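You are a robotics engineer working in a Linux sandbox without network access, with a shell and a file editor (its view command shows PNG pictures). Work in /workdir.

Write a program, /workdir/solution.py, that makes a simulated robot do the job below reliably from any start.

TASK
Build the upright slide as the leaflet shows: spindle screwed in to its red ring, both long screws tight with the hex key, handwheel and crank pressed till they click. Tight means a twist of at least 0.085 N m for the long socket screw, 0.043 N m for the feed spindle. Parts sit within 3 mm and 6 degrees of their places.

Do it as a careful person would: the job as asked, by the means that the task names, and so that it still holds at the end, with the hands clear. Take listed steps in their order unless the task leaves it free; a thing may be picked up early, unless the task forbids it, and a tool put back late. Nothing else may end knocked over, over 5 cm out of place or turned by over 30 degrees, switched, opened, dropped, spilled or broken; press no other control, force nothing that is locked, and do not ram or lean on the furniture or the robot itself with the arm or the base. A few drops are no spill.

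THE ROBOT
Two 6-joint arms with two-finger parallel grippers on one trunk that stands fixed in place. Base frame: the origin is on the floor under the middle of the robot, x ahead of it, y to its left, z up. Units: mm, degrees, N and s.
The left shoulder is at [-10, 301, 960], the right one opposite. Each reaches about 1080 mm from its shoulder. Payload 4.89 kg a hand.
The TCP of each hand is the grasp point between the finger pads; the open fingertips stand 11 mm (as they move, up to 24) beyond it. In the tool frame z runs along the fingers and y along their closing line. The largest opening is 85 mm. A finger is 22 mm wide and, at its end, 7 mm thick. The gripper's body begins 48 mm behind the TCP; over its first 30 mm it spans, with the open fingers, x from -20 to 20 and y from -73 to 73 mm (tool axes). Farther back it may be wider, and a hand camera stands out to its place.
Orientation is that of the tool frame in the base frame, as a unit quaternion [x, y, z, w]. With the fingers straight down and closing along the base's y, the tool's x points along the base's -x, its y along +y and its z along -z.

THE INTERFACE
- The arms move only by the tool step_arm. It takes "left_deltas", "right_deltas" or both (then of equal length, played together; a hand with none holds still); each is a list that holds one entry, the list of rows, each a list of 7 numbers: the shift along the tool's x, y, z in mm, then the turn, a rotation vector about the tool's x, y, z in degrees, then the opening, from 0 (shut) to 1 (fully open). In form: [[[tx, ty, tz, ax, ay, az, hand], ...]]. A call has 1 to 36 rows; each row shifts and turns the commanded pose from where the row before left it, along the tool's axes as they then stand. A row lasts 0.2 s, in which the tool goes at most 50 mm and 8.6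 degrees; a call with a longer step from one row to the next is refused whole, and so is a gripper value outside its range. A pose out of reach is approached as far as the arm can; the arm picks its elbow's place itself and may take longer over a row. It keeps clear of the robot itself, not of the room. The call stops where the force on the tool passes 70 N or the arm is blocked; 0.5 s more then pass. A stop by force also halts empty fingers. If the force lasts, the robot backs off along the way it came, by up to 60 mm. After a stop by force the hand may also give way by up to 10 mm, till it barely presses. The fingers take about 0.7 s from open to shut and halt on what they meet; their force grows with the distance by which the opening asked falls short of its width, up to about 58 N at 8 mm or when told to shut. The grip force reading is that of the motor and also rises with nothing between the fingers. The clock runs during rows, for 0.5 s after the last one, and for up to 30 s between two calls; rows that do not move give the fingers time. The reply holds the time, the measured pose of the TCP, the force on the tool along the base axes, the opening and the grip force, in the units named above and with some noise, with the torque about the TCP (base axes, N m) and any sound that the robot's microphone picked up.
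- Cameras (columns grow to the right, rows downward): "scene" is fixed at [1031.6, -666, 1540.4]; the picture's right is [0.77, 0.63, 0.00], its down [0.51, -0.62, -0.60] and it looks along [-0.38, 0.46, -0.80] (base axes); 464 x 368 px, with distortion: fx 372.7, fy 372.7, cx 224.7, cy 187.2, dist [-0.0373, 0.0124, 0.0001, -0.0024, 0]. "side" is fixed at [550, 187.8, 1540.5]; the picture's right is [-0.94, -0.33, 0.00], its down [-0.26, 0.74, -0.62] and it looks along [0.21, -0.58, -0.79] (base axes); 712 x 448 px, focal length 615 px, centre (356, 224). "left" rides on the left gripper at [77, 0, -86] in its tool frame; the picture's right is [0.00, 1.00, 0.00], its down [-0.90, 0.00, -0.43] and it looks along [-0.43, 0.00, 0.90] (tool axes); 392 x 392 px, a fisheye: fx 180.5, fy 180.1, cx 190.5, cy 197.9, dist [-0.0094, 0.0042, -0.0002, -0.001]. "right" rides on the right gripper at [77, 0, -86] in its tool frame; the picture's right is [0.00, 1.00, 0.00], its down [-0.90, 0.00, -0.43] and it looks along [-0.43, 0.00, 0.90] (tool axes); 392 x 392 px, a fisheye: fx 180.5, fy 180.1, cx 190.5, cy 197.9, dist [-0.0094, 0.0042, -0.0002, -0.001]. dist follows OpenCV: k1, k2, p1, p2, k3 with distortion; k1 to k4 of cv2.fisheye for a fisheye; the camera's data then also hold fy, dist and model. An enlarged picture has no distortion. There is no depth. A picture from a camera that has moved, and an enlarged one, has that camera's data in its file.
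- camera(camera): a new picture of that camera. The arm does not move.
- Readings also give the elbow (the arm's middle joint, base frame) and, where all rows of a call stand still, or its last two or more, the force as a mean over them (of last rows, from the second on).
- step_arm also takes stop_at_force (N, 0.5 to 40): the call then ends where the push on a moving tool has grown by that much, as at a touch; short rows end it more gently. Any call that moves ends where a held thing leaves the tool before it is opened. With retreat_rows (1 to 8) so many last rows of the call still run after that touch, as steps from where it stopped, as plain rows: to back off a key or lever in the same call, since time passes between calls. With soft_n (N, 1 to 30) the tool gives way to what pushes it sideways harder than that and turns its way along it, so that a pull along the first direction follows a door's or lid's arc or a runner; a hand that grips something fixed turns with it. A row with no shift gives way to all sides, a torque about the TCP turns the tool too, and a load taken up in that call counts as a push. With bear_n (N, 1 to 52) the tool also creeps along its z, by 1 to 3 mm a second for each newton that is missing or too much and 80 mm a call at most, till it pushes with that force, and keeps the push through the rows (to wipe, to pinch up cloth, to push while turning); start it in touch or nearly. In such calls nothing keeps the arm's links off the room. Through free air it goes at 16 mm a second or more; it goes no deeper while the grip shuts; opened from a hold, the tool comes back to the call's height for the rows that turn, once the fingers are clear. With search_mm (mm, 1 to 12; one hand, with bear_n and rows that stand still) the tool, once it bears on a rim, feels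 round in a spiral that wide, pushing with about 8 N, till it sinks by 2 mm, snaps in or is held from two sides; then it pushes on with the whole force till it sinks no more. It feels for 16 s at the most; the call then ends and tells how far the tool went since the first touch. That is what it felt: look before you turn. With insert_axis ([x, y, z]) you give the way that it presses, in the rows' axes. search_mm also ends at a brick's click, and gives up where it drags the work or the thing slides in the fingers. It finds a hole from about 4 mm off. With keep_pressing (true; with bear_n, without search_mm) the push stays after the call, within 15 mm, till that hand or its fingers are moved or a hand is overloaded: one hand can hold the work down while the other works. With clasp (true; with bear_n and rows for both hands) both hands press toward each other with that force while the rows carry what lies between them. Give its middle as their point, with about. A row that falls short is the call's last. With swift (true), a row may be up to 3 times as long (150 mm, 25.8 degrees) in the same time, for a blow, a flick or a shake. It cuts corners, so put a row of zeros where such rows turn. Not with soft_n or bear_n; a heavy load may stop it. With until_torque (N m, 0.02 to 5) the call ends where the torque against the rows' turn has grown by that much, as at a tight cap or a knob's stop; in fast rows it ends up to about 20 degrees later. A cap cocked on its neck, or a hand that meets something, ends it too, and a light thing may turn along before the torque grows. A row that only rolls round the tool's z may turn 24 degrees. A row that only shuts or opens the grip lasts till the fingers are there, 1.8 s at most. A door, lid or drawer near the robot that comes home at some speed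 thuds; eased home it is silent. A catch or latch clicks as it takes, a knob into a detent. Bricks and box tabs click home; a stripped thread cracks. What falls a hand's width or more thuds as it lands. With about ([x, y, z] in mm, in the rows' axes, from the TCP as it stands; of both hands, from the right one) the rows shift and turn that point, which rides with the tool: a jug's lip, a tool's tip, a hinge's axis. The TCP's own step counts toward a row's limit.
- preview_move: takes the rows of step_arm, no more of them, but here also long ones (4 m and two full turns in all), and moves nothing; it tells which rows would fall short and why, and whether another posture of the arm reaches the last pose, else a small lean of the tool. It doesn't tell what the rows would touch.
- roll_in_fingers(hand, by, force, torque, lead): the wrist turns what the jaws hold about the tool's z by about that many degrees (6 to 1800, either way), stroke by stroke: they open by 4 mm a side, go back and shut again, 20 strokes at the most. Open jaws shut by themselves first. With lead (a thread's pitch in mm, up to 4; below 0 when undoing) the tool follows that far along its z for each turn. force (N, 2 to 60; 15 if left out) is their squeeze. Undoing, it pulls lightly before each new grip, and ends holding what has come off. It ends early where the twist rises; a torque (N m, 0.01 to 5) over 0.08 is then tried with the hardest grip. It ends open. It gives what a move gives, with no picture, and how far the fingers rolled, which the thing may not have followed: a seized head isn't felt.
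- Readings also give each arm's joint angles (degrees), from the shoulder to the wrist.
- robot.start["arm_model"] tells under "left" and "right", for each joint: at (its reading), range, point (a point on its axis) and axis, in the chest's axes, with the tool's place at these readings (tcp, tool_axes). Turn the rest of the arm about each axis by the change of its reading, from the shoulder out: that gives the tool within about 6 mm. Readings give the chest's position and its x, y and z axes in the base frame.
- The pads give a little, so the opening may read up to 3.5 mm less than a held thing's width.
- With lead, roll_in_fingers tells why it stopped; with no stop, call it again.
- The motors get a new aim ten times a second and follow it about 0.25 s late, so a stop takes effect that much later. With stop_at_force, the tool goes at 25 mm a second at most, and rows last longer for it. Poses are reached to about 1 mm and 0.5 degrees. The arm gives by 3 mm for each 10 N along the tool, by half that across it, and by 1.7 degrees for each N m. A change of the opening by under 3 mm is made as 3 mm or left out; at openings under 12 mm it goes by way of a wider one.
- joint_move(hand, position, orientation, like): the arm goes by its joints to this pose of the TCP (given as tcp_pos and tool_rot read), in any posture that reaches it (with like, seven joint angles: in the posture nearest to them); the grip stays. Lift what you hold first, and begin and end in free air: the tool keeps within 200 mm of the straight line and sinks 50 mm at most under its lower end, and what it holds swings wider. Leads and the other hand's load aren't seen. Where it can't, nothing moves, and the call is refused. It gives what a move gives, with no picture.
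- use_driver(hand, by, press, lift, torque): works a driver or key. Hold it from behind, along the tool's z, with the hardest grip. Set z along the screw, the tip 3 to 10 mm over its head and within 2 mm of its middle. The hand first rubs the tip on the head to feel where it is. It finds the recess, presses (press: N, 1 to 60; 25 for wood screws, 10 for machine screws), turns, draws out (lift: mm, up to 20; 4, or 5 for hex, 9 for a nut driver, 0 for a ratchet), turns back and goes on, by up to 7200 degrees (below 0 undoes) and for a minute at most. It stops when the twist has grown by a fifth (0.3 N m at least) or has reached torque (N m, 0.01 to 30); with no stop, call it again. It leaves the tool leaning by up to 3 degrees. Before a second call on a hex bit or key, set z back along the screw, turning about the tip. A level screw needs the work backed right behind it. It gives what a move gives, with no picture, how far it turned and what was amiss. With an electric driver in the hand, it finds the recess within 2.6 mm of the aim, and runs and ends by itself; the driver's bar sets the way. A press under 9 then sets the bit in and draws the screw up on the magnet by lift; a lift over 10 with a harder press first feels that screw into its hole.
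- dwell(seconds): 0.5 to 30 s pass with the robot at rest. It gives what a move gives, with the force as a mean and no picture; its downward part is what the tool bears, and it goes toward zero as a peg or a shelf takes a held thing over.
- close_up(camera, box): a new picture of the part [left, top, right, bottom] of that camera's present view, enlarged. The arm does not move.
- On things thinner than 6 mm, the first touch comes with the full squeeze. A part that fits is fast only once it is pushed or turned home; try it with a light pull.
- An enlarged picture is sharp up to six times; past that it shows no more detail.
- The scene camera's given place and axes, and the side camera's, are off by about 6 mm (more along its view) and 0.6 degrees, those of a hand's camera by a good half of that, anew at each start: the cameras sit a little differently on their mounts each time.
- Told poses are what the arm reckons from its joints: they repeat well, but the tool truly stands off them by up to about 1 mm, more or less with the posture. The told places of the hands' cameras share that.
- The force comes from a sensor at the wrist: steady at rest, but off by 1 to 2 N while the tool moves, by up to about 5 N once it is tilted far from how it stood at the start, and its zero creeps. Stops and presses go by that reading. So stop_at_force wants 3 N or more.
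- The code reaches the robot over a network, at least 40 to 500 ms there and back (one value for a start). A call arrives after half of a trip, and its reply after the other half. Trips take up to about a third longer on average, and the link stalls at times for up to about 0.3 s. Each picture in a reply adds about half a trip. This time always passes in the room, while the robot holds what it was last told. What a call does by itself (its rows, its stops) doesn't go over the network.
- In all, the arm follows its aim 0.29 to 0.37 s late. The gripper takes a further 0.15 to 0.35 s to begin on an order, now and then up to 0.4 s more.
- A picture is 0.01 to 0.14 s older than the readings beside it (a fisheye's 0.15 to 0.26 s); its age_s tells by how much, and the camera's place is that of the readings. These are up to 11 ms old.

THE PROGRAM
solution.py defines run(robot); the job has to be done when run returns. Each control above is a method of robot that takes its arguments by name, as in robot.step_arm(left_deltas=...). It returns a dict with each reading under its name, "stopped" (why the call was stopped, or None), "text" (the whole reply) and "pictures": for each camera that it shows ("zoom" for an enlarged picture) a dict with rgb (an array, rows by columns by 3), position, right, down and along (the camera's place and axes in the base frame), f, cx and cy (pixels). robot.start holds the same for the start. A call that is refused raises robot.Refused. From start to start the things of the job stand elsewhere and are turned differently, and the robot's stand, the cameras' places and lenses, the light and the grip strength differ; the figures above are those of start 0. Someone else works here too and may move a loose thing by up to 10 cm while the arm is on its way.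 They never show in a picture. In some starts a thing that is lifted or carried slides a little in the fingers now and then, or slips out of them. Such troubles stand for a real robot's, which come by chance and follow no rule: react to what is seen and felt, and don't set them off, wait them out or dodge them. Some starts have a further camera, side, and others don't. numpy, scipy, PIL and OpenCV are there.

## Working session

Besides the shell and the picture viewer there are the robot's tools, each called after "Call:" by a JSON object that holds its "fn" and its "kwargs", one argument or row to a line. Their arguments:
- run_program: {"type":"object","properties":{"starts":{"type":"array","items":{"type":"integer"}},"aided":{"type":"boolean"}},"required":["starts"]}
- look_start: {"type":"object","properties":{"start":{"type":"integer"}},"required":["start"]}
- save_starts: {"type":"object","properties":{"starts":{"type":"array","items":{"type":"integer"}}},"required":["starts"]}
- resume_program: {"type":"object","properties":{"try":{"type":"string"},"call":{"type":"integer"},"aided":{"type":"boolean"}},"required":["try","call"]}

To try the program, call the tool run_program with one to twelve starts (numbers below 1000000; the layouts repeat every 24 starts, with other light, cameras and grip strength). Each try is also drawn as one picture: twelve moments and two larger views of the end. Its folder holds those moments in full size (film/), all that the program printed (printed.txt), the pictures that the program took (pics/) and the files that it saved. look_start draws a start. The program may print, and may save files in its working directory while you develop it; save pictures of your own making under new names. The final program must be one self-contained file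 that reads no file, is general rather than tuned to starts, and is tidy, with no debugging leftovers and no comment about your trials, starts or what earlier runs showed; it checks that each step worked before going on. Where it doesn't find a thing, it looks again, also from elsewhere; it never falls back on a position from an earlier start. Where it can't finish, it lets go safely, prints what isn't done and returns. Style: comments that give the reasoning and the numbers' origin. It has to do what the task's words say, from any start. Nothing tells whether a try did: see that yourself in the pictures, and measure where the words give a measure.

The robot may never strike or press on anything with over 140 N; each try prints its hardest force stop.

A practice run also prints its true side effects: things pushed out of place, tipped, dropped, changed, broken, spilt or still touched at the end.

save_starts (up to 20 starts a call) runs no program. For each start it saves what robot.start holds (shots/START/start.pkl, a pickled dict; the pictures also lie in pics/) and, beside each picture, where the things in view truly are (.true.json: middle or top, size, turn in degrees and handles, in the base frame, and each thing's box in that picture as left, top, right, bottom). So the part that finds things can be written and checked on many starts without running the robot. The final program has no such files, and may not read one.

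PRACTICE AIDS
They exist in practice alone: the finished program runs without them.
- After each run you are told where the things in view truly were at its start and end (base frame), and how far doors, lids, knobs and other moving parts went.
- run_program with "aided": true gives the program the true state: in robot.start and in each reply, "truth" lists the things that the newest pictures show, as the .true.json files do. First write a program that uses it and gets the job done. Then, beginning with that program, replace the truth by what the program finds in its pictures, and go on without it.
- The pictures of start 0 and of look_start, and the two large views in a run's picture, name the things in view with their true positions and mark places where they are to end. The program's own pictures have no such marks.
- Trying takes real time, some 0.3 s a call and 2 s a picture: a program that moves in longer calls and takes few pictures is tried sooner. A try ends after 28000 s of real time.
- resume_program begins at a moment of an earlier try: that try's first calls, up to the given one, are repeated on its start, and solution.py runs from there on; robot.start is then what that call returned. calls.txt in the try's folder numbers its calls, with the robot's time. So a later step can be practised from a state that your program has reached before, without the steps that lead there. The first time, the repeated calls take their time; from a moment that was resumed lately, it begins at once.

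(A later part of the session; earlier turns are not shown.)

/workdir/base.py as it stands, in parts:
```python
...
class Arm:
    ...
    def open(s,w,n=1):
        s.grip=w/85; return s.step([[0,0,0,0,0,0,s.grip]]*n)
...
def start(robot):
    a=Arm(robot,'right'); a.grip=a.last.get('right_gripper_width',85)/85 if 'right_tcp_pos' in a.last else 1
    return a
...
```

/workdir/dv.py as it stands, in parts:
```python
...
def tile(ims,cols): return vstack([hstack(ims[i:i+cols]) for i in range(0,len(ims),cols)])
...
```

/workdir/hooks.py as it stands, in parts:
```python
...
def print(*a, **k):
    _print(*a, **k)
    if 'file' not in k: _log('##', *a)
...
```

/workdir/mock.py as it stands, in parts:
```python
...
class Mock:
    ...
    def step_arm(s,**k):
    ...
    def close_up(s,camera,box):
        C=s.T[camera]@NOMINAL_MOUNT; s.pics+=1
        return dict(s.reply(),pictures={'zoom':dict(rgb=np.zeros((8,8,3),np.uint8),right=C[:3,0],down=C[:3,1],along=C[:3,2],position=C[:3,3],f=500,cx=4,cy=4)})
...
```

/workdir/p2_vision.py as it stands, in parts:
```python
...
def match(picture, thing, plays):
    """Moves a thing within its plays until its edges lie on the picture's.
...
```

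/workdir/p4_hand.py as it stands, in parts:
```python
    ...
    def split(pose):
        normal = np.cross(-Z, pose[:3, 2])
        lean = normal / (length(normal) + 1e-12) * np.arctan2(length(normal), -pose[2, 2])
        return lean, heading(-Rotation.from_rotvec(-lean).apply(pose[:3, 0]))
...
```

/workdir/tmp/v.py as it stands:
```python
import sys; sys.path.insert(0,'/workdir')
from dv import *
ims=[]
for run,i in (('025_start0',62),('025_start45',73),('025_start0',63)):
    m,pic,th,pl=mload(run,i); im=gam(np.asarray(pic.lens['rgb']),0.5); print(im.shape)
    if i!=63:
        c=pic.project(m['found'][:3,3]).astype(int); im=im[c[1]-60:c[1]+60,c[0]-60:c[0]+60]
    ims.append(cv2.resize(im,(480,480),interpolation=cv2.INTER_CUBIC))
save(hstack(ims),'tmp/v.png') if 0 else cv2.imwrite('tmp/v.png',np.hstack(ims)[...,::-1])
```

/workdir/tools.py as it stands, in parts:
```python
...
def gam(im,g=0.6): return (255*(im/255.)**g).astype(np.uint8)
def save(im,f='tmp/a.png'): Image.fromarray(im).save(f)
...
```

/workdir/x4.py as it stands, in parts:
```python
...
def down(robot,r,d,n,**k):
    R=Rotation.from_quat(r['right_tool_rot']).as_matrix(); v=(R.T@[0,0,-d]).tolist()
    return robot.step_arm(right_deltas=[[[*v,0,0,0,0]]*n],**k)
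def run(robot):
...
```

```bash
cd /workdir; awk '/attempt.*head plate/{p=1} p' runs/030_start84/log.txt | grep -v -E "settle|  look |measure_hold" | sed -n '12,75p' | cut -c1-230 | sed -e "s/stopped in row/st/; s/'about': \[[^]]*\], //; s/step_arm //"
```

```text
[1099.9|464]     {'stop_at_force': 8, 'soft_n': 3} [772.6, -347.1, 947.1] F [0.3, -0.1, 0.0] T [-0.04, 0.03, 0.01] w 9.7 
[1108.0|465]     {'stop_at_force': 8, 'soft_n': 3} [772.2, -346.9, 889.4] F [-1.1, 2.3, -2.6] T [0.04, 0.14, -0.01] w 9.7 st 36 (right hand): the force on the tool changed by as mu
[1108.0|465] lower_onto ('miss', array([-0.92,  1.13, -0.55])) cpu 1.0
[1111.1|467] attempt ('=======', 'fit', [('screw', -24.0)], True) cpu 2.2
[1114.4|469] look tilt 0 dist 160 f 822 cpu 0.2
[1114.4|469]   match68 inspect screw q0.92 [-0.03  1.96] [817.55 -22.04 744.76] truth long socket screw [ 0.33  0.01 -0.73] tilt 2
[1129.1|476]     {'stop_at_force': 6} [822.4, -23.1, 881.5] F [0.4, 0.4, -0.1] T [-0.02, 0.03, 0.01] w 24.5 
[1132.8|478]     {} [822.4, -22.8, 920.3] F [0.3, 0.5, -0.3] T [-0.08, 0.03, -0.05] w 0.0 st 6 (right hand): the held thing left the tool; the comma
[1132.8|478] pick RAISED the screw left the fingers
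[1132.8|478] ##   setback: the screw left the fingers
[1134.8|480] look tilt 0 dist 160 f 823 cpu 0.2
[1134.8|480]   match69 inspect screw q0.93 [-2.61  0.65] [817.37 -22.77 744.79] truth long socket screw [-0.19 -0.08 -0.66] tilt 4
[1147.4|486]     {'stop_at_force': 6} [823.3, -16.7, 880.8] F [0.5, 0.9, 0.0] T [-0.11, 0.04, 0.0] w 24.1 
[1151.2|488] pick ('screw', '[823.61 -16.46 881.65] z[-0.05 -0.05 -1.  ] yaw -40', 24, 'w', 9.7, 'hold', '[  0.33  -0.01 136.37] z[-0.  0. -1.] yaw -130') cpu 0.0
[1156.8|492] look tilt 0 dist 250 f 415 cpu 0.2
[1156.8|492]   match70 track_foot foot q0.97 [ 0.86 -0.58  2.34] [ 794.49 -352.39  740.75] truth slide foot [ 0.51 -0.61 -0.75] tilt 0
[1159.1|494] look tilt 0 dist 140 f 826 cpu 0.2
[1159.1|494]   match71 aim face q0.90 [ 0.32 -0.36] [ 818.   -358.95  864.75] 
[1162.6|496]   match72 hold screw q0.91 [-0.06 -0.09 -0.24 -0.01  0.02] [ 892.53 -372.49  802.81] truth long socket screw [-0.42 -0.59 -0.81] tilt 0
[1168.8|500]   match73 seat screw q0.88 [0.01] [ 817.68 -359.32  882.8 ] truth long socket screw [-0.64  0.24 -0.8 ] tilt 0
[1183.0|504]     {'stop_at_force': 8, 'soft_n': 3} [818.3, -358.9, 946.8] F [0.9, 0.6, -0.4] T [-0.06, 0.11, -0.01] w 9.7 
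[1191.1|505]     {'stop_at_force': 8, 'soft_n': 3} [818.5, -358.5, 889.0] F [0.6, -1.1, -0.4] T [-0.07, 0.12, -0.03] w 9.7 
[1192.7|506]     {'stop_at_force': 8, 'soft_n': 3} [818.5, -358.5, 889.0] F [0.5, -0.2, 1.1] T [-0.05, 0.15, -0.03] w 9.7 st 4 (right hand): the force on the tool changed by as muc
[1192.7|506] lower_onto ('miss', array([ 0.42,  0.47, -0.15])) cpu 0.9
[1195.7|508] attempt ('=======', 'fit', [('screw', 24.0)], True) cpu 2.5
[1199.2|510] look tilt 0 dist 160 f 537 cpu 0.2
[1199.2|510]   match74 inspect key q1.00 [-0.18  0.62  0.1 ] [875.38 -21.28 744.75] truth blue hex key [-0.47 -0.15 -0.15] tilt 0
[1214.5|514]     {'stop_at_force': 6} [875.5, -21.4, 845.8] F [0.3, 0.5, -0.3] T [-0.03, 0.02, 0.01] w 82.4 
[1218.4|516] pick ('key', '[875.55 -22.38 846.11] z[-0.    0.01 -1.  ] yaw 180', 82, 'w', 68.0, 'hold', '[ -0.23  -0.   101.35] z[ 0.  0. -1.] yaw 90') cpu 0.1
[1223.2|519] look tilt 0 dist 250 f 444 cpu 0.2
[1223.2|519]   match75 track_foot foot q0.97 [0.   0.14 0.95] [ 794.63 -351.44  740.75] truth slide foot [ 0.37 -0.56 -0.75] tilt 0
[1225.6|521] look tilt 0 dist 140 f 823 cpu 0.2
[1225.6|521]   match76 aim face q0.70 [-0.06 -1.38] [ 771.72 -345.85  876.75] 
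[1225.6|522]   match77 hold key q0.93 [ 0.09 -0.49 -0.02 -0.14 -0.3  -0.03] [ 700.81 -313.61  830.19] truth blue hex key [ 0.48 -0.27 -0.59] tilt 1
[1230.8|525]   match78 seat key q0.94 [0.01] [ 771.22 -345.65  894.88] truth blue hex key [ 0.49 -0.25 -0.28] tilt 1
[1237.3|528]     {'stop_at_force': 4, 'soft_n': 1.5} [773.1, -345.6, 974.3] F [0.4, 0.2, 0.2] T [-0.05, 0.03, -0.02] w 68.0 st 8 (right hand): the force on the tool changed by as muc
[1241.2|529]     {'bear_n': 6, 'soft_n': 2, 'until_torque': 0.105} [772.0, -345.2, 973.4] F [0.1, -0.3, 5.6] T [0.03, 0.11, 0.0] w 68.0 
[1249.2|533]     {'stop_at_force': 4, 'soft_n': 1.5} [772.6, -345.0, 980.5] F [0.6, 0.1, 0.1] T [-0.03, 0.0, -0.01] w 68.0 st 4 (right hand): the force on the tool changed by as muc
[1253.1|534]     {'bear_n': 6, 'soft_n': 2, 'until_torque': 0.105} [772.1, -345.2, 979.2] F [1.4, 0.0, 5.4] T [-0.01, -0.09, 0.0] w 68.0 
[1266.6|541]     {'stop_at_force': 4, 'soft_n': 1.5} [771.6, -345.3, 980.5] F [0.5, 0.5, 0.1] T [-0.02, 0.04, 0.0] w 68.0 st 3 (right hand): the force on the tool changed by as muc
[1270.6|542]     {'bear_n': 6, 'soft_n': 2, 'until_torque': 0.105} [771.3, -344.6, 976.0] F [1.2, -0.5, 5.5] T [-0.09, 0.0, 0.01] w 68.0 
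[1278.5|546]     {'stop_at_force': 4, 'soft_n': 1.5} [771.2, -344.7, 979.8] F [0.5, -0.2, 0.3] T [0.04, 0.06, 0.0] w 68.0 st 3 (right hand): the force on the tool changed by as muc
[1282.3|547]     {'bear_n': 6, 'soft_n': 2, 'until_torque': 0.105} [770.7, -344.3, 975.6] F [2.1, 0.3, 3.7] T [0.02, -0.15, -0.01] w 68.0 
[1291.9|552]     {'stop_at_force': 4, 'soft_n': 1.5} [771.7, -344.6, 979.1] F [0.4, 0.5, 0.2] T [-0.09, 0.06, -0.01] w 68.0 st 3 (right hand): the force on the tool changed by as muc
[1295.8|553]     {'bear_n': 6, 'soft_n': 2, 'until_torque': 0.105} [771.6, -344.1, 974.9] F [1.5, 0.1, 5.9] T [0.01, -0.14, 0.01] w 68.0 
[1310.9|560]     {'stop_at_force': 4, 'soft_n': 1.5} [772.5, -344.6, 962.8] F [0.3, -1.0, 28.5] T [-0.13, 0.07, -0.01] w 67.7 
[1314.7|561]     {'bear_n': 6, 'soft_n': 2, 'until_torque': 0.105} [772.1, -344.0, 961.1] F [3.1, 0.4, 5.6] T [-0.1, -0.3, 0.01] w 67.7 
[1326.2|566]     {'stop_at_force': 4, 'soft_n': 1.5} [773.0, -344.0, 962.3] F [-0.2, 0.3, 2.4] T [-0.02, -0.02, -0.03] w 67.7 
[1330.5|567]     {'bear_n': 6, 'soft_n': 2, 'until_torque': 0.105} [772.0, -343.8, 958.5] F [1.2, -1.8, 2.2] T [-0.22, -0.01, 0.01] w 67.7 
[1341.4|572]     {'stop_at_force': 4, 'soft_n': 1.5} [773.7, -344.7, 967.2] F [0.5, 0.3, -0.1] T [-0.06, -0.01, 0.0] w 67.7 st 10 (right hand): the force on the tool changed by as mu
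[1345.2|573]     {'bear_n': 6, 'soft_n': 2, 'until_torque': 0.105} [772.6, -344.7, 965.4] F [0.2, -2.0, 0.7] T [-0.19, -0.02, -0.03] w 67.7 
[1354.3|577]     {'stop_at_force': 4, 'soft_n': 1.5} [773.1, -345.1, 967.1] F [0.8, 0.1, 0.4] T [-0.04, 0.03, 0.0] w 67.7 st 9 (right hand): the force on the tool changed by as muc
[1358.2|578]     {'bear_n': 6, 'soft_n': 2, 'until_torque': 0.105} [772.6, -344.4, 963.2] F [0.0, -1.0, 5.3] T [-0.13, 0.22, 0.0] w 67.7 
[1367.6|582]     {'stop_at_force': 4, 'soft_n': 1.5} [773.4, -345.2, 966.7] F [0.6, 0.5, 0.2] T [-0.06, 0.04, -0.01] w 67.7 st 9 (right hand): the force on the tool changed by as muc
[1371.4|583]     {'bear_n': 6, 'soft_n': 2, 'until_torque': 0.105} [772.6, -344.6, 963.0] F [0.9, -1.4, 2.9] T [-0.17, 0.03, 0.01] w 67.7 
[1386.1|590]     {'stop_at_force': 4, 'soft_n': 1.5} [772.6, -344.9, 966.6] F [0.0, 0.5, 0.6] T [-0.04, 0.04, -0.01] w 67.7 st 10 (right hand): the force on the tool changed by as mu
[1389.9|591]     {'bear_n': 6, 'soft_n': 2, 'until_torque': 0.105} [772.7, -344.5, 962.7] F [1.1, -0.6, 4.8] T [-0.16, -0.03, 0.0] w 67.7 
[1404.6|598]     {'stop_at_force': 4, 'soft_n': 1.5} [771.8, -344.5, 966.2] F [0.7, 0.6, 0.4] T [-0.11, 0.01, -0.02] w 67.7 st 9 (right hand): the force on the tool changed by as muc
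[1408.5|599]     {'bear_n': 6, 'soft_n': 2, 'until_torque': 0.105} [772.1, -344.2, 962.1] F [2.4, -0.4, 5.9] T [-0.16, -0.23, 0.03] w 67.7 
[1421.7|605]     {'stop_at_force': 4, 'soft_n': 1.5} [772.1, -343.9, 966.0] F [0.7, 0.6, 0.5] T [-0.06, 0.03, 0.01] w 67.7 st 10 (right hand): the force on the tool changed by as mu
[1425.5|606]     {'bear_n': 6, 'soft_n': 2, 'until_torque': 0.105} [772.0, -343.8, 961.8] F [1.2, -1.1, 6.3] T [-0.17, -0.12, 0.0] w 67.7 
[1434.0|610]     {'stop_at_force': 4, 'soft_n': 1.5} [771.7, -344.9, 970.5] F [0.5, 0.1, 0.5] T [-0.04, 0.03, -0.01] w 67.7 st 7 (right hand): the force on the tool changed by as muc
[1437.9|611]     {'bear_n': 6, 'soft_n': 2, 'until_torque': 0.105} [771.7, -344.8, 966.3] F [2.2, -1.1, 6.4] T [-0.17, -0.15, 0.01] w 67.7 
[1446.5|615]     {'stop_at_force': 4, 'soft_n': 1.5} [771.6, -344.9, 969.9] F [0.3, 0.3, 0.5] T [-0.04, -0.02, -0.01] w 67.7 st 7 (right hand): the force on the tool changed by as muc
```

```bash
cd /workdir; awk '/1446.5/{p=1} p' runs/030_start84/log.txt | grep -v -E "settle|  look |measure_hold" | sed -n '2,34p' | cut -c1-200 | sed -e "s/stopped in row/st/; s/'about': \[[^]]*\], //; s/step_arm //; s/(right hand).*//"; cat v.py; python3 v.py 030_start84 76 77 78 80 82 
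```

```text
[1449.2|616]     {'bear_n': 6, 'soft_n': 2, 'until_torque': 0.105} [769.8, -345.7, 966.1] F [0.8, -0.1, 0.1] T [-0.07, 
[1456.9|621]     {'stop_at_force': 20} [769.4, -345.9, 978.3] F [0.3, 0.7, -0.9] T [-0.06, -0.02, -0.02] w 67.7 
[1456.9|621] attempt ('=======', 'tighten', [('screw', -24.0)], True) cpu 2.1
[1462.0|625] look tilt 0 dist 250 f 445 cpu 0.2
[1462.0|625]   match79 track_foot foot q0.98 [-0.18  0.05 -0.45] [ 794.68 -351.89  740.75] truth slide foot [ 0.32 -0.11 -0.75] tilt 0
[1471.9|629] look tilt 1 dist 141 f 827 cpu 0.5
[1471.9|629]   match80 aim face q0.73 [0.04 0.34] [ 818.2  -358.17  876.75] 
[1471.9|630]   match81 hold key q0.86 [-0.03  0.03 -0.13 -0.05 -0.07  6.59] [ 746.61 -332.8   823.76] truth blue hex key [ 0.11 -0.11 -0.16] tilt 0
[1477.5|634]   match82 seat key q0.91 [-0.05] [ 818.24 -358.2   894.21] truth blue hex key [ 0.61 -0.27  0.39] tilt 0
[1482.0|636]     {'stop_at_force': 4, 'soft_n': 1.5} [818.2, -359.0, 983.1] F [0.5, 0.4, 0.4] T [-0.06, 0.08, -0.01] w 68.0 st 7 
[1485.9|637]     {'bear_n': 6, 'soft_n': 2, 'until_torque': 0.105} [818.4, -359.1, 979.8] F [-0.2, 0.2, 5.5] T [-0.09
[1496.6|642]     {'stop_at_force': 4, 'soft_n': 1.5} [818.1, -358.6, 980.0] F [1.3, 0.2, 0.5] T [-0.03, -0.03, 0.0] w 68.0 st 9 
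[1500.5|643]     {'bear_n': 6, 'soft_n': 2, 'until_torque': 0.105} [817.9, -358.9, 978.9] F [-0.1, -0.4, 5.7] T [-0.1
[1513.2|649]     {'stop_at_force': 4, 'soft_n': 1.5} [818.8, -358.9, 979.2] F [0.5, -0.3, 0.8] T [-0.09, 0.04, 0.03] w 68.0 st 8 
[1517.0|650]     {'bear_n': 6, 'soft_n': 2, 'until_torque': 0.105} [818.0, -358.6, 978.1] F [0.4, 0.1, 6.2] T [-0.08,
[1524.1|653]     {'stop_at_force': 4, 'soft_n': 1.5} [819.0, -358.6, 978.1] F [0.6, 0.4, 0.7] T [-0.1, 0.07, -0.02] w 68.0 st 9 
[1528.0|654]     {'bear_n': 6, 'soft_n': 2, 'until_torque': 0.105} [819.0, -358.4, 977.3] F [0.5, -0.1, 3.5] T [-0.09
[1534.8|657]     {'stop_at_force': 4, 'soft_n': 1.5} [819.0, -358.3, 979.9] F [0.2, 0.3, 0.2] T [-0.04, 0.03, 0.0] w 68.0 st 7 
[1538.6|658]     {'bear_n': 6, 'soft_n': 2, 'until_torque': 0.105} [819.0, -358.6, 979.2] F [-0.4, 0.3, 5.6] T [-0.07
[1550.8|664]     {'stop_at_force': 4, 'soft_n': 1.5} [818.1, -358.2, 979.2] F [1.0, 0.2, 0.6] T [-0.05, -0.01, 0.01] w 68.0 st 7 
[1554.7|665]     {'bear_n': 6, 'soft_n': 2, 'until_torque': 0.105} [818.0, -357.8, 978.3] F [0.3, 0.4, 5.6] T [-0.06,
[1565.1|670]     {'stop_at_force': 4, 'soft_n': 1.5} [818.0, -358.4, 978.2] F [-0.1, 0.1, 1.0] T [-0.05, -0.08, 0.02] w 68.0 st 7 
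[1568.7|671]     {'bear_n': 6, 'soft_n': 2, 'until_torque': 0.105} [817.9, -357.7, 977.5] F [0.3, 0.2, 0.4] T [-0.01,
[1576.6|675]     {'stop_at_force': 4, 'soft_n': 1.5} [817.4, -358.7, 981.0] F [0.7, 0.5, 0.6] T [-0.08, 0.04, 0.01] w 68.0 st 5 
[1580.4|676]     {'bear_n': 6, 'soft_n': 2, 'until_torque': 0.105} [818.4, -359.4, 981.1] F [0.7, -0.2, 4.9] T [-0.12
[1594.0|683]     {'stop_at_force': 4, 'soft_n': 1.5} [819.2, -358.3, 981.1] F [1.1, 0.2, 0.5] T [-0.03, 0.05, -0.01] w 68.0 st 4 
[1595.4|684]     {'bear_n': 6, 'soft_n': 2, 'until_torque': 0.105} [819.5, -358.4, 977.7] F [1.1, -0.3, -2.0] T [0.0,
[1602.1|688]     {'stop_at_force': 4, 'soft_n': 1.5} [819.2, -358.2, 975.1] F [1.1, -0.2, 0.2] T [0.02, 0.08, 0.0] w 68.0 st 8 
[1606.0|689]     {'bear_n': 6, 'soft_n': 2, 'until_torque': 0.105} [820.2, -357.5, 975.1] F [1.1, 1.1, 5.4] T [0.13, 
[1618.4|695]     {'stop_at_force': 4, 'soft_n': 1.5} [817.8, -357.4, 975.2] F [0.6, -0.1, 0.5] T [0.01, 0.02, 0.01] w 68.0 st 8 
[1622.2|696]     {'bear_n': 6, 'soft_n': 2, 'until_torque': 0.105} [818.2, -357.1, 975.2] F [0.2, 1.8, 7.5] T [0.19, 
[1634.9|702]     {'stop_at_force': 4, 'soft_n': 1.5} [818.0, -360.0, 975.2] F [0.2, 0.3, 0.8] T [-0.03, 0.05, 0.0] w 68.0 st 8 
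[1638.7|703]     {'bear_n': 6, 'soft_n': 2, 'until_torque': 0.105} [818.1, -359.6, 975.2] F [0.3, -0.1, 7.3] T [0.05,
"""v.py RUN id id ... : overlays of found poses, enlarged"""
from dv import *
run=sys.argv[1]; ims=[]
for i in map(int,sys.argv[2:]):
    m,pic,th,pl=mload(run,i); th.pose=m['found']; ims.append(overlay(pic,th,scale=1.0,text=f"{i} {m['who']}"))
    if len(sys.argv)<6: ims.append(gam(np.asarray(pic.lens['rgb']),0.7))
save(tile(ims,4 if len(ims)!=6 else 3),'tmp/v.png')
```

View /workdir/tmp/v.png

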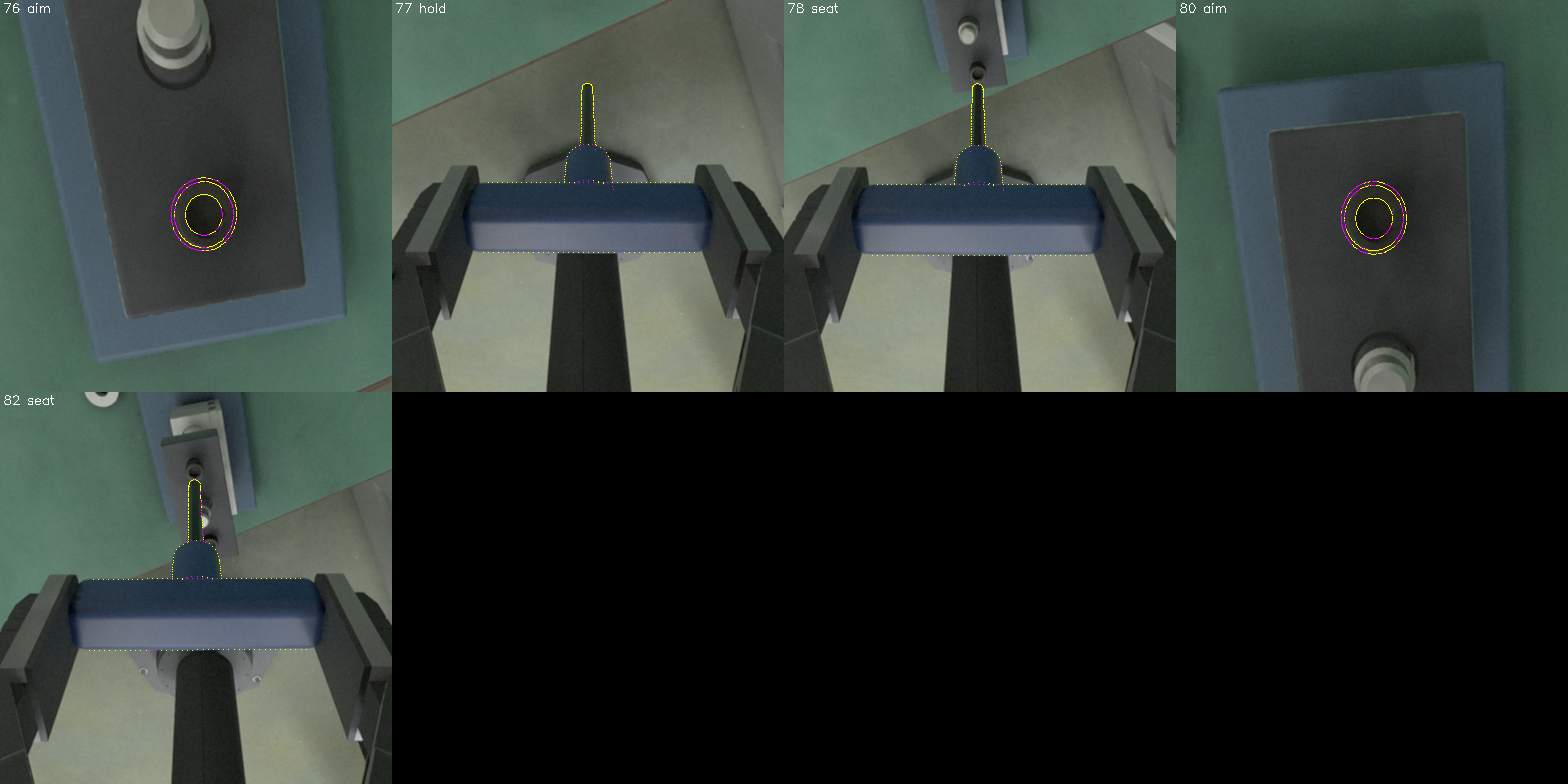

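```bash
cd /workdir; awk '/1638.7/{p=1} p' runs/030_start84/log.txt | grep -E "match|##" | cut -c1-170 | head -12; python3 v.py 030_start84 84 86; grep -h -B4 "hold key" runs/030_*/log.txt | grep "aim face" | cut -c1-90
```

```text
[1688.8|725] ##   setback: the screw does not come tight
[1695.6|729]   match83 track_foot foot q0.76 [ 3.55 -0.19 -0.2 ] [ 794.49 -352.09  740.75] truth slide foot [10.51 -1.91 -0.75] tilt 0
[1709.0|734]   match84 aim face q0.29 [ 0.34 -2.56] [ 818.69 -359.46  870.75] 
[1709.0|734] ##   setback: the seat is not to be seen
[1711.3|736]   match85 track_foot foot q0.78 [ 0.65 -0.42  0.42] [ 794.07 -351.67  740.75] truth slide foot [10.93 -2.33 -0.75] tilt 0
[1713.7|738]   match86 aim face q0.30 [-2.71 -3.27] [ 815.28 -359.48  870.75] 
[1713.7|738] ##   setback: the seat is not to be seen
[1716.0|740]   match87 track_foot foot q0.77 [ 0.19 -0.03  0.09] [ 794.04 -351.58  740.75] truth slide foot [10.96 -2.42 -0.75] tilt 0
[1718.3|742]   match88 aim face q0.31 [-2.3  -3.13] [ 815.67 -359.17  870.75] 
[1718.3|742] ##   setback: the seat is not to be seen
[1720.7|744]   match89 track_foot foot q0.76 [ 0.06 -0.   -0.14] [ 794.04 -351.72  740.75] truth slide foot [10.96 -2.28 -0.75] tilt 0
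[1723.2|746]   match90 aim face q0.31 [-2.74 -3.01] [ 815.24 -359.17  870.75] 
[ 829.0|359]   match58 aim face q0.72 [-0.3  -1.44] [ 861.85 -265.76  877.62] 
[ 948.1|414]   match62 aim face q0.70 [ 0.3  -0.73] [ 887.95 -306.16  877.62] 
[1064.9|467]   match65 aim face q1.00 [-0.8   0.54] [825.76 -21.81 777.62] 
[ 894.4|395]   match61 aim face q0.79 [-0.88 -0.46] [ 830.06 -284.25  877.49] 
[1016.0|455]   match65 aim face q0.81 [0.05 0.77] [ 828.59 -331.41  877.49] 
[1131.1|509]   match68 aim face q0.98 [-0.75  0.66] [774.87 -71.22 777.49] 
[1298.3|597]   match83 aim face q0.99 [-0.88  0.54] [680.74 -71.06 777.49] 
[1379.3|639]   match90 aim face q1.00 [-0.86  0.7 ] [774.77 -71.18 777.49] 
[ 878.1|390]   match61 aim face q0.75 [-1.15 -0.32] [ 895.34 -330.66  877.17] 
[1021.6|460]   match65 aim face q0.75 [-0.04 -0.06] [ 899.21 -378.4   877.17] 
[1224.0|556]   match68 aim face q0.99 [-0.83 -0.06] [ 875.45 -122.66  777.17] 
[ 788.5|352]   match55 aim face q0.89 [ 0.18 -0.55] [706.04 434.2  876.7 ] 
[ 898.7|403]   match59 aim face q0.84 [0.21 0.08] [731.35 393.53 876.7 ] 
[1005.5|452]   match62 aim face q1.00 [-0.61 -0.18] [528.28 567.43 776.7 ] 
[ 791.5|310]   match42 aim face q0.89 [-0.4  -0.08] [ 953.14 -455.61  756.75] 
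[ 888.5|354]   match48 aim face q0.99 [-0.69  0.61] [875.4  -21.45 776.75] 
[1225.6|521]   match76 aim face q0.70 [-0.06 -1.38] [ 771.72 -345.85  876.75] 
[1471.9|629]   match80 aim face q0.73 [0.04 0.34] [ 818.2  -358.17  876.75] 
[1735.5|752]   match93 aim face q1.00 [-0.5   0.37] [875.6  -21.7  776.75] 
[ 729.9|272]   match41 aim face q0.82 [0.73 0.15] [ 748.91 -420.12  756.34] 
[ 810.4|313]   match47 aim face q1.00 [-0.65  0.45] [875.51 -71.83 776.34] 
```

View /workdir/tmp/v.png

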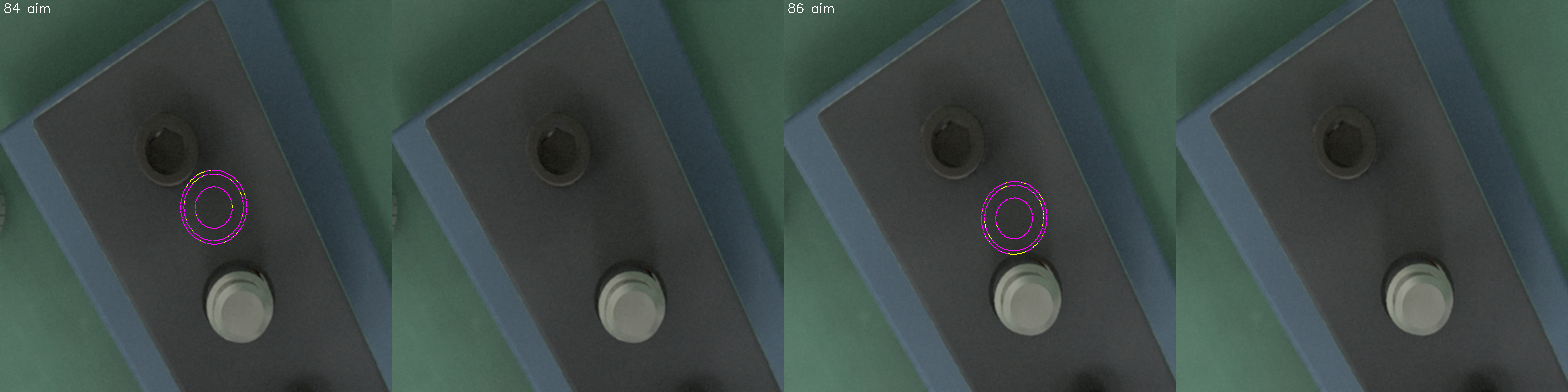

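```bash
cd /workdir; cat > stats.py <<'EOF'
import re,sys,glob,collections,numpy as np
D=collections.defaultdict(list)
for run in sys.argv[1:]:
    for l in open(run+'/log.txt'):
        m=re.search(r'match(\d+) (\w+) (.+?) q([\d.]+) ',l)
        if not m: continue
        t=re.search(r'truth [a-z ]+\[([^\]]*)\]',l); e=np.array(t.group(1).split(),float) if t else None
        D[m.group(2),m.group(3)].append((float(m.group(4)),None if e is None else np.hypot(*e[:2]),run[-11:].replace('_start',':')+'#'+m.group(1)))
for k in sorted(D):
    v=sorted(D[k],key=lambda x:x[0]); e=[x for x in v if x[1] is not None]; worst=max(e,key=lambda x:x[1]) if e else None
    print(*k,len(v),'q',*[f'{x[0]:.2f}' for x in v[:3]],'med',f'{v[len(v)//2][0]:.2f}',v[0][2],*(['| err med %.1f max %.1f'%(np.median([x[1] for x in e]),worst[1]),worst[2],'q%.2f'%worst[0]] if e else []))
EOF
python3 stats.py runs/030_* runs/029_*; grep -H -E "^.{12} +stand |pick.*key" runs/030_start8[47]/log.txt | cut -c1-150
```

```text
aim face 171 q 0.21 0.23 0.23 med 0.91 030:87#78
fit_racks face 32 q 0.86 0.86 0.86 med 0.88 030:81#1
hold buffer ring 14 q 0.88 0.91 0.91 med 0.94 030:82#21 | err med 0.6 max 1.2 030:81#23 q0.94
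hold collar 4 q 0.87 0.89 0.91 med 0.91 030:75#74 | err med 1.1 max 1.4 030:82#68 q0.91
hold column 12 q 0.81 0.83 0.86 med 0.88 030:73#12 | err med 0.8 max 1.3 030:82#7 q0.92
hold crank 7 q 0.74 0.74 0.74 med 0.75 030:75#88 | err med 0.7 max 1.5 030:82#81 q0.75
hold foot 3 q 0.93 0.96 0.96 med 0.96 030:87#4 | err med 0.6 max 1.0 030:81#8 q0.96
hold handwheel 4 q 0.92 0.94 0.94 med 0.94 030:73#76 | err med 0.6 max 1.5 030:82#73 q0.95
hold head plate 9 q 0.85 0.87 0.88 med 0.89 030:75#48 | err med 0.7 max 1.0 030:73#45 q0.88
hold key 21 q 0.86 0.91 0.92 med 0.94 030:84#81 | err med 0.6 max 1.2 030:81#69 q0.93
hold screw 19 q 0.78 0.79 0.79 med 0.90 030:87#75 | err med 0.7 max 1.8 030:82#46 q0.93
hold spindle 6 q 0.88 0.90 0.90 med 0.90 030:84#38 | err med 0.7 max 0.9 030:82#31 q0.90
hold table 8 q 0.95 0.95 0.96 med 0.97 030:73#24 | err med 0.8 max 1.1 030:82#27 q0.96
hold thrust ring 8 q 0.94 0.94 0.94 med 0.96 030:82#37 | err med 0.7 max 1.4 030:81#43 q0.95
inspect buffer ring 32 q 0.13 0.14 0.16 med 0.97 029:33#31 | err med 0.8 max 1.3 030:82#18 q0.97
inspect collar 6 q 0.90 0.93 0.95 med 0.96 030:73#68 | err med 0.6 max 1.2 030:82#65 q0.93
inspect column 32 q 0.82 0.83 0.83 med 0.87 029:42#10 | err med 0.4 max 1.1 030:82#9 q0.86
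inspect crank 12 q 0.86 0.87 0.88 med 0.89 030:82#77 | err med 0.8 max 1.3 030:75#4 q0.89
inspect face 23 q 0.17 0.56 0.57 med 0.64 030:75#25
inspect foot 34 q 0.97 0.97 0.98 med 0.99 030:73#3 | err med 0.8 max 1.3 030:75#3 q1.00
inspect handwheel 8 q 0.90 0.91 0.93 med 0.96 030:75#75 | err med 0.9 max 1.1 030:82#69 q0.91
inspect head plate 9 q 0.91 0.91 0.92 med 0.93 030:75#42 | err med 0.7 max 1.6 030:82#38 q0.95
inspect key 11 q 0.97 0.98 0.98 med 0.99 030:84#47 | err med 0.7 max 1.5 030:81#59 q0.98
inspect screw 13 q 0.87 0.89 0.89 med 0.92 030:73#51 | err med 0.5 max 1.3 030:82#48 q0.92
inspect spindle 6 q 0.74 0.78 0.78 med 0.80 030:75#32 | err med 0.6 max 1.2 030:82#28 q0.84
inspect table 11 q 0.17 0.96 0.97 med 0.97 030:75#24 | err med 0.5 max 1.8 030:82#22 q0.97
inspect thrust ring 14 q 0.94 0.95 0.96 med 0.99 030:82#33 | err med 0.6 max 1.3 029:39#31 q0.99
measure_hold buffer ring 18 q 0.79 0.79 0.79 med 0.83 029:39#45 | err med 0.7 max 1.4 029:39#45 q0.79
measure_hold collar 2 q 0.84 0.91 med 0.91 029:35#8 | err med 1.1 max 2.1 029:35#9 q0.91
measure_hold column 146 q 0.55 0.70 0.71 med 0.82 029:32#7 | err med 5.6 max 12.0 029:30#63 q0.77
measure_hold crank 4 q 0.76 0.80 0.86 med 0.86 029:33#14 | err med 1.1 max 2.9 029:33#15 q0.80
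measure_hold foot 26 q 0.87 0.90 0.91 med 0.92 029:35#4 | err med 1.5 max 2.5 029:39#17 q0.93
measure_hold table 2 q 0.94 0.94 med 0.94 029:33#6 | err med 0.5 max 0.5 029:33#7 q0.94
seat column 12 q 0.79 0.80 0.83 med 0.86 030:81#19 | err med 0.6 max 1.2 030:82#8 q0.86
seat crank 4 q 0.72 0.73 0.80 med 0.80 030:82#82 | err med 0.9 max 1.5 030:82#82 q0.72
seat key 21 q 0.89 0.91 0.91 med 0.94 030:75#85 | err med 0.7 max 1.7 030:81#70 q0.92
seat screw 20 q 0.77 0.77 0.78 med 0.87 030:87#71 | err med 0.9 max 1.5 030:82#47 q0.88
seat spindle 6 q 0.86 0.86 0.87 med 0.87 030:75#36 | err med 0.5 max 1.4 030:82#32 q0.88
track_foot foot 128 q 0.30 0.73 0.73 med 0.99 030:87#66 | err med 0.8 max 11.3 030:84#91 q0.75
runs/030_start84/log.txt:[ 783.7|306] pick ('key', '[875.95 -22.02 847.8 ] z[ 0.18 -0.   -0.98] yaw -0', 82, 'w', 68.0, 'hold', '[ 18.58  -0.   101.26
runs/030_start84/log.txt:[ 817.2|322] stand ('key', array([ 953.14, -455.61,  793.15])) cpu 1.7
runs/030_start84/log.txt:[ 881.6|350] pick ('key', '[ 955.09 -452.91  843.74] z[ 0.01 -0.2  -0.98] yaw -81', 82, 'w', 68.0, 'hold', '[ 17.84  -0.   10
runs/030_start84/log.txt:[ 911.0|366] stand ('key', array([875.4 , -21.45, 797.15])) cpu 1.7
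runs/030_start84/log.txt:[1218.4|516] pick ('key', '[875.55 -22.38 846.11] z[-0.    0.01 -1.  ] yaw 180', 82, 'w', 68.0, 'hold', '[ -0.23  -0.   101.3
runs/030_start84/log.txt:[1751.4|760] stand ('key', array([874.74, -22.11, 797.14])) cpu 1.0
runs/030_start87/log.txt:[ 723.5|268] pick ('key', '[875.74 -72.26 845.7 ] z[ 0. -0. -1.] yaw 180', 82, 'w', 68.0, 'hold', '[ -0.38   0.   102.36] z[ 
runs/030_start87/log.txt:[ 745.4|281] stand ('key', array([ 748.91, -420.12,  792.74])) cpu 1.4
runs/030_start87/log.txt:[ 802.8|309] pick ('key', '[ 748.66 -420.4   841.7 ] z[ 0.  0. -1.] yaw 156', 82, 'w', 68.0, 'hold', '[  0.05  -0.   101.67] 
runs/030_start87/log.txt:[ 828.3|322] stand ('key', array([875.51, -71.83, 796.74])) cpu 1.7
runs/030_start87/log.txt:[1131.4|468] stand RAISED the screw does not go home
runs/030_start87/log.txt:[1177.2|492] stand RAISED the screw does not go home
runs/030_start87/log.txt:[1220.8|514] stand RAISED the screw does not go home
runs/030_start87/log.txt:[1251.6|527] stand RAISED the screw does not go home
runs/030_start87/log.txt:[1285.6|543] stand RAISED the screw does not go home
runs/030_start87/log.txt:[1322.5|559] stand RAISED the screw does not go home
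runs/030_start87/log.txt:[1356.5|575] stand RAISED the screw does not go home
runs/030_start87/log.txt:[1390.0|590] stand RAISED the screw does not go home
```

```bash
cd /workdir; awk '/1078.8/{p=1} p' runs/030_start87/log.txt | grep -v -E "settle|  look |\] look" | head -24 | cut -c1-220 | sed -e "s/stopped in row/st/; s/step_arm //; s/(right hand).*//; s/stops so far.*//"; python3 v.py 030_start87 63 70
```

```text
[1087.0|447] ##   setback: the foot was not where it had been
[1093.7|450]   match67 track_foot foot q0.73 [-0.09  0.49 -0.14] [ 925.82 -426.02  740.34] truth slide foot [ 0.18  1.02 -0.34] tilt 0
[1096.1|452]   match68 aim face q0.23 [ 2.08 -2.3 ] [ 907.13 -440.35  864.34] 
[1096.1|452] ##   setback: the seat is not to be seen
[1103.8|456]   match69 aim face q0.99 [-0.58  0.31] [781.58 -71.94 776.34] 
[1103.8|457]   match70 hold screw q0.81 [ 1.47 -0.41  0.78  0.08  0.01] [845.61 -27.78 789.12] 
[1103.8|457] measure_hold (True, '[  1.34  -3.51 136.8 ] z[-0.01  0.02 -1.  ] yaw -10') cpu 0.5
[1109.5|461]   match71 seat screw q0.77 [0.01] [781.44 -72.7  794.55] 
[1109.5|461] measure_hold (True, '[  1.34  -3.51 136.81] z[-0.01  0.02 -1.  ] yaw -10') cpu 0.1
[1124.2|466]     {'stop_at_force': 8, 'soft_n': 3} [781.5, -69.8, 871.0] F [-0.4, -0.8, -0.7] T [0.1, -0.04, 0.01] w 8.0  
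[1131.4|468] lower_onto RAISED the screw does not go home
[1131.4|468] stand RAISED the screw does not go home
[1131.4|468] ##   setback: the screw does not go home
[1137.4|472]   match72 track_foot foot q0.73 [-0.02 -0.07 -0.02] [ 925.76 -426.04  740.34] truth slide foot [ 0.24  1.04 -0.34] tilt 0
[1142.1|476]   match73 aim face q0.23 [ 1.3  -2.61] [ 906.28 -440.68  864.34] 
[1142.1|476] ##   setback: the seat is not to be seen
[1149.7|480]   match74 aim face q0.99 [-0.52  0.37] [781.64 -71.88 776.34] 
[1149.7|481]   match75 hold screw q0.78 [ 1.48 -0.3   0.31  0.07  0.01] [846.38 -27.26 789.51] 
[1149.7|481] measure_hold (True, '[  0.35  -3.43 136.81] z[-0.    0.02 -1.  ] yaw -10') cpu 0.6
[1155.5|485]   match76 seat screw q0.77 [0.] [781.51 -71.19 793.74] 
[1155.5|485] measure_hold (True, '[  0.35  -3.43 136.81] z[-0.    0.02 -1.  ] yaw -10') cpu 0.2
[1170.3|490]     {'stop_at_force': 8, 'soft_n': 3} [781.8, -71.1, 871.4] F [-0.7, -0.6, -1.0] T [0.07, -0.08, 0.01] w 8.0  
[1177.2|492] lower_onto RAISED the screw does not go home
[1177.2|492] stand RAISED the screw does not go home
```

View /workdir/tmp/v.png

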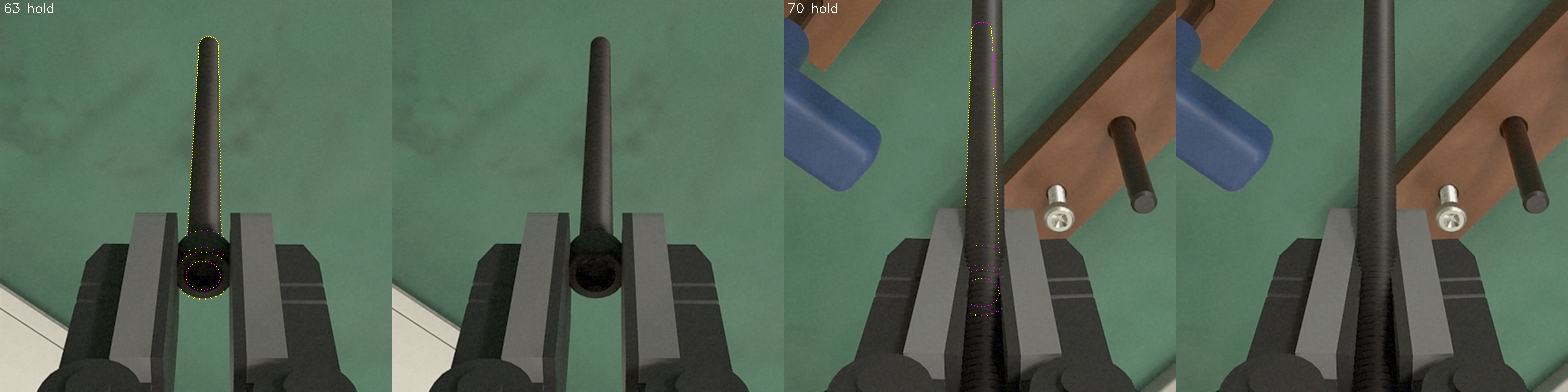

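```bash
cd /workdir; cat > solution.py <<'EOF'
import numpy as np
from scipy.spatial.transform import Rotation
def show(r,tag):
    if 'right_tcp_pos' in r: print(tag,r['right_tcp_pos'],r['right_ft_force'],r['right_gripper_width'],(r.get('stopped') or '')[:30])
    print('   ',*[f"{t['name'].split()[-1]} {t['centre']} {t['tilt']};" for t in r.get('truth',[]) if 'centre' in t and t['name'].split()[-1] in('screw',)])
def run(robot):
    show(robot.start,'start'); show(robot.close_up(camera='right',box=[120,110,260,250]),'')
    r=robot.step_arm(right_deltas=[[[0,0,0,0,0,0,0]]*2]); show(r,'shut'); show(robot.close_up(camera='right',box=[120,110,260,250]),'')
    R=Rotation.from_quat(r['right_tool_rot']).as_matrix(); v=(R.T@[0,0,7]).tolist()
    r=robot.step_arm(right_deltas=[[[*v,0,0,0,0]]*6]); show(r,'up'); show(robot.close_up(camera='right',box=[120,110,260,250]),'')
EOF
```

```text
(no output)
```

Call:
{"fn": "resume_program", "kwargs": {
  "try": "030_start87",
  "call": 410,
  "aided": true
}}

```text
start 87: the program ran to its end; ended at 1024 s after 5 calls; force stops 1, the hardest at 147 N; side effects: slide tie b is still touched; picture: runs/036_start87/film.png
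truly, at the start (base frame, mm): slide foot middle [934.0, -276.0, 751.0], turned -73.0 degrees; guide column middle [785.0, -140.0, 794.0], turned -90.0 degrees; red buffer ring middle [735.0, -368.0, 744.0], turned 96.0 degrees; guide column middle [830.0, -140.0, 794.0], turned -90.0 degrees; red buffer ring middle [754.0, -280.0, 744.0], turned -72.0 degrees; slide table middle [763.0, -198.0, 761.0], turned 24.0 degrees; thrust ring middle [914.0, -14.0, 743.0], turned -57.0 degrees; head plate middle [960.0, -523.0, 748.0], turned 5.0 degrees; graduated collar middle [830.0, -294.0, 746.0], turned -38.0 degrees; long socket screw middle [784.0, -72.0, 806.0], turned -90.0 degrees; long socket screw middle [820.0, -72.0, 806.0], turned -90.0 degrees; feed spindle middle [875.0, -140.0, 786.0], turned -90.0 degrees; slide handwheel middle [819.0, -378.0, 748.0], turned 137.0 degrees; crank handle middle [1020.0, -118.0, 746.0], turned -12.0 degrees; stepped shaft middle [780.0, 40.0, 774.0], turned -90.0 degrees; flanged bush middle [770.0, 200.0, 747.0], turned -90.0 degrees
truly, at the end (base frame, mm): slide foot middle [926.0, -425.0, 751.0], turned -150.0 degrees; guide column middle [891.0, -366.0, 760.0], turned 60.0 degrees; red buffer ring middle [835.0, -377.0, 761.0], turned 55.0 degrees; guide column middle [866.0, -408.0, 772.0], turned -124.0 degrees; red buffer ring middle [1032.0, -390.0, 744.0], turned 114.0 degrees; slide table middle [873.0, -381.0, 768.0], turned -138.0 degrees; head plate middle [920.0, -429.0, 782.0], turned 45.0 degrees; graduated collar middle [830.0, -294.0, 746.0], turned -38.0 degrees; long socket screw middle [930.0, -405.0, 776.0], turned -70.0 degrees; long socket screw middle [820.0, -72.0, 848.0], turned -90.0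 degrees; feed spindle middle [910.0, -419.0, 778.0], turned 25.0 degrees; slide handwheel middle [807.0, -365.0, 748.0], turned 136.0 degrees; crank handle middle [1020.0, -118.0, 746.0], turned -12.0 degrees; blue hex key middle [876.0, -71.0, 797.0], turned -90.0 degrees; black shaft middle [850.0, 40.0, 777.0], turned -90.0 degrees; short shaft middle [815.0, 40.0, 767.0], turned -90.0 degrees
start [822.3, -72.4, 880.7] [-0.6, -1.0, 0.2] 23.6 
    screw [930.0, -405.0, 776.0] 73; screw [820.0, -72.0, 806.0] 2; screw [885.0, 40.0, 761.0] 0; screw [920.0, 40.0, 761.0] 0;
    screw [930.0, -405.0, 776.0] 73; screw [820.0, -72.0, 806.0] 2; screw [885.0, 40.0, 761.0] 0; screw [920.0, 40.0, 761.0] 0;
shut [822.3, -72.4, 880.9] [-0.4, -1.3, 0.1] 9.6 
    screw [930.0, -405.0, 776.0] 73; screw [820.0, -72.0, 806.0] 2; screw [885.0, 40.0, 761.0] 0; screw [920.0, 40.0, 761.0] 0;
    screw [930.0, -405.0, 776.0] 73; screw [820.0, -72.0, 806.0] 2; screw [885.0, 40.0, 761.0] 0; screw [920.0, 40.0, 761.0] 0;
up [822.6, -72.1, 922.9] [-0.2, -0.7, -0.9] 9.6 
    screw [930.0, -405.0, 776.0] 73; screw [820.0, -72.0, 848.0] 2; screw [885.0, 40.0, 761.0] 0; screw [920.0, 40.0, 761.0] 0;
    screw [930.0, -405.0, 776.0] 73; screw [820.0, -72.0, 848.0] 2; screw [885.0, 40.0, 761.0] 0; screw [920.0, 40.0, 761.0] 0;
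```

```bash
cd /workdir; sed -n '410,416p' runs/030_start87/calls.txt; python3 - <<'EOF'
from dv import *
fs=sorted(glob.glob('runs/030_start87/pics/*_zoom.png')); calls=[int(l.split()[0]) for l in open('runs/030_start87/calls.txt') if 'close_up' in l]
print(len(fs),len(calls))
ims=[gam(np.array(Image.open(f).convert('RGB')),0.7) for f,c in zip(fs,calls) if 404<c<424]
save(tile(ims[:4],4),'tmp/v.png')
EOF
ls runs/030_start87/film
```

```text
410 1018.2 s step_arm
411 1019.9 s step_arm
412 1022.1 s step_arm
413 1023.5 s step_arm
414 1027.1 s step_arm
415 1029.9 s step_arm
416 1030.2 s close_up
127 127
00_0s.png
01_38s.png
02_76s.png
03_133s.png
04_189s.png
05_267s.png
06_414s.png
07_676s.png
08_883s.png
09_1034s.png
10_1214s.png
11_1406s.png
```

View /workdir/tmp/v.png

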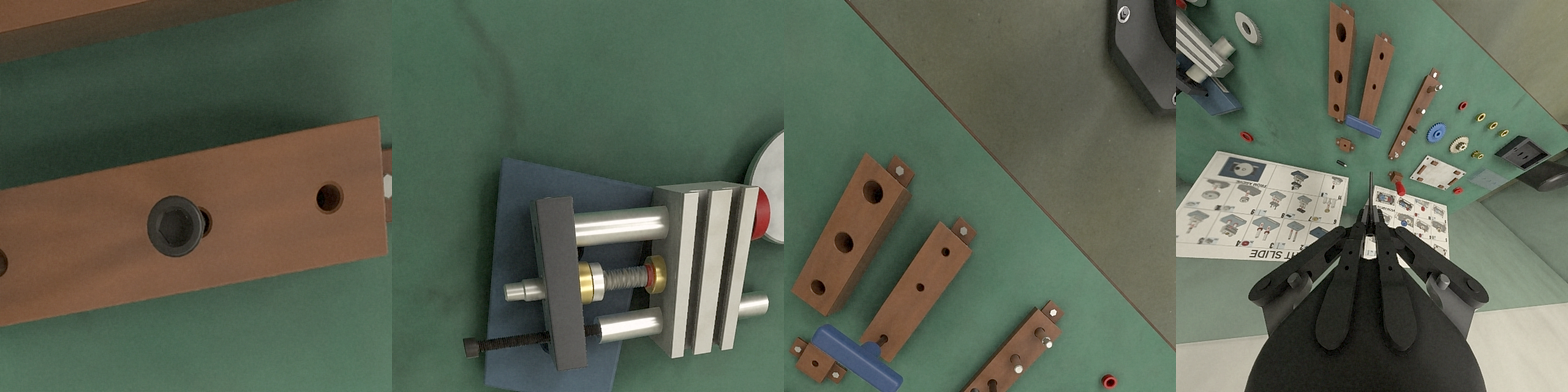

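```bash
cd /workdir; python3 - <<'EOF'
s=open('solution.py').read(); s=s[:s.index('def run')]+'''def run(robot):
    show(robot.start,'start'); print([l for l in robot.start['text'].split(chr(10)) if not l.startswith(('left','right','chest'))]); show(robot.close_up(camera='right',box=[115,80,265,230]),'')
'''
open('solution.py','w').write(s)
EOF
```

```text
(no output)
```

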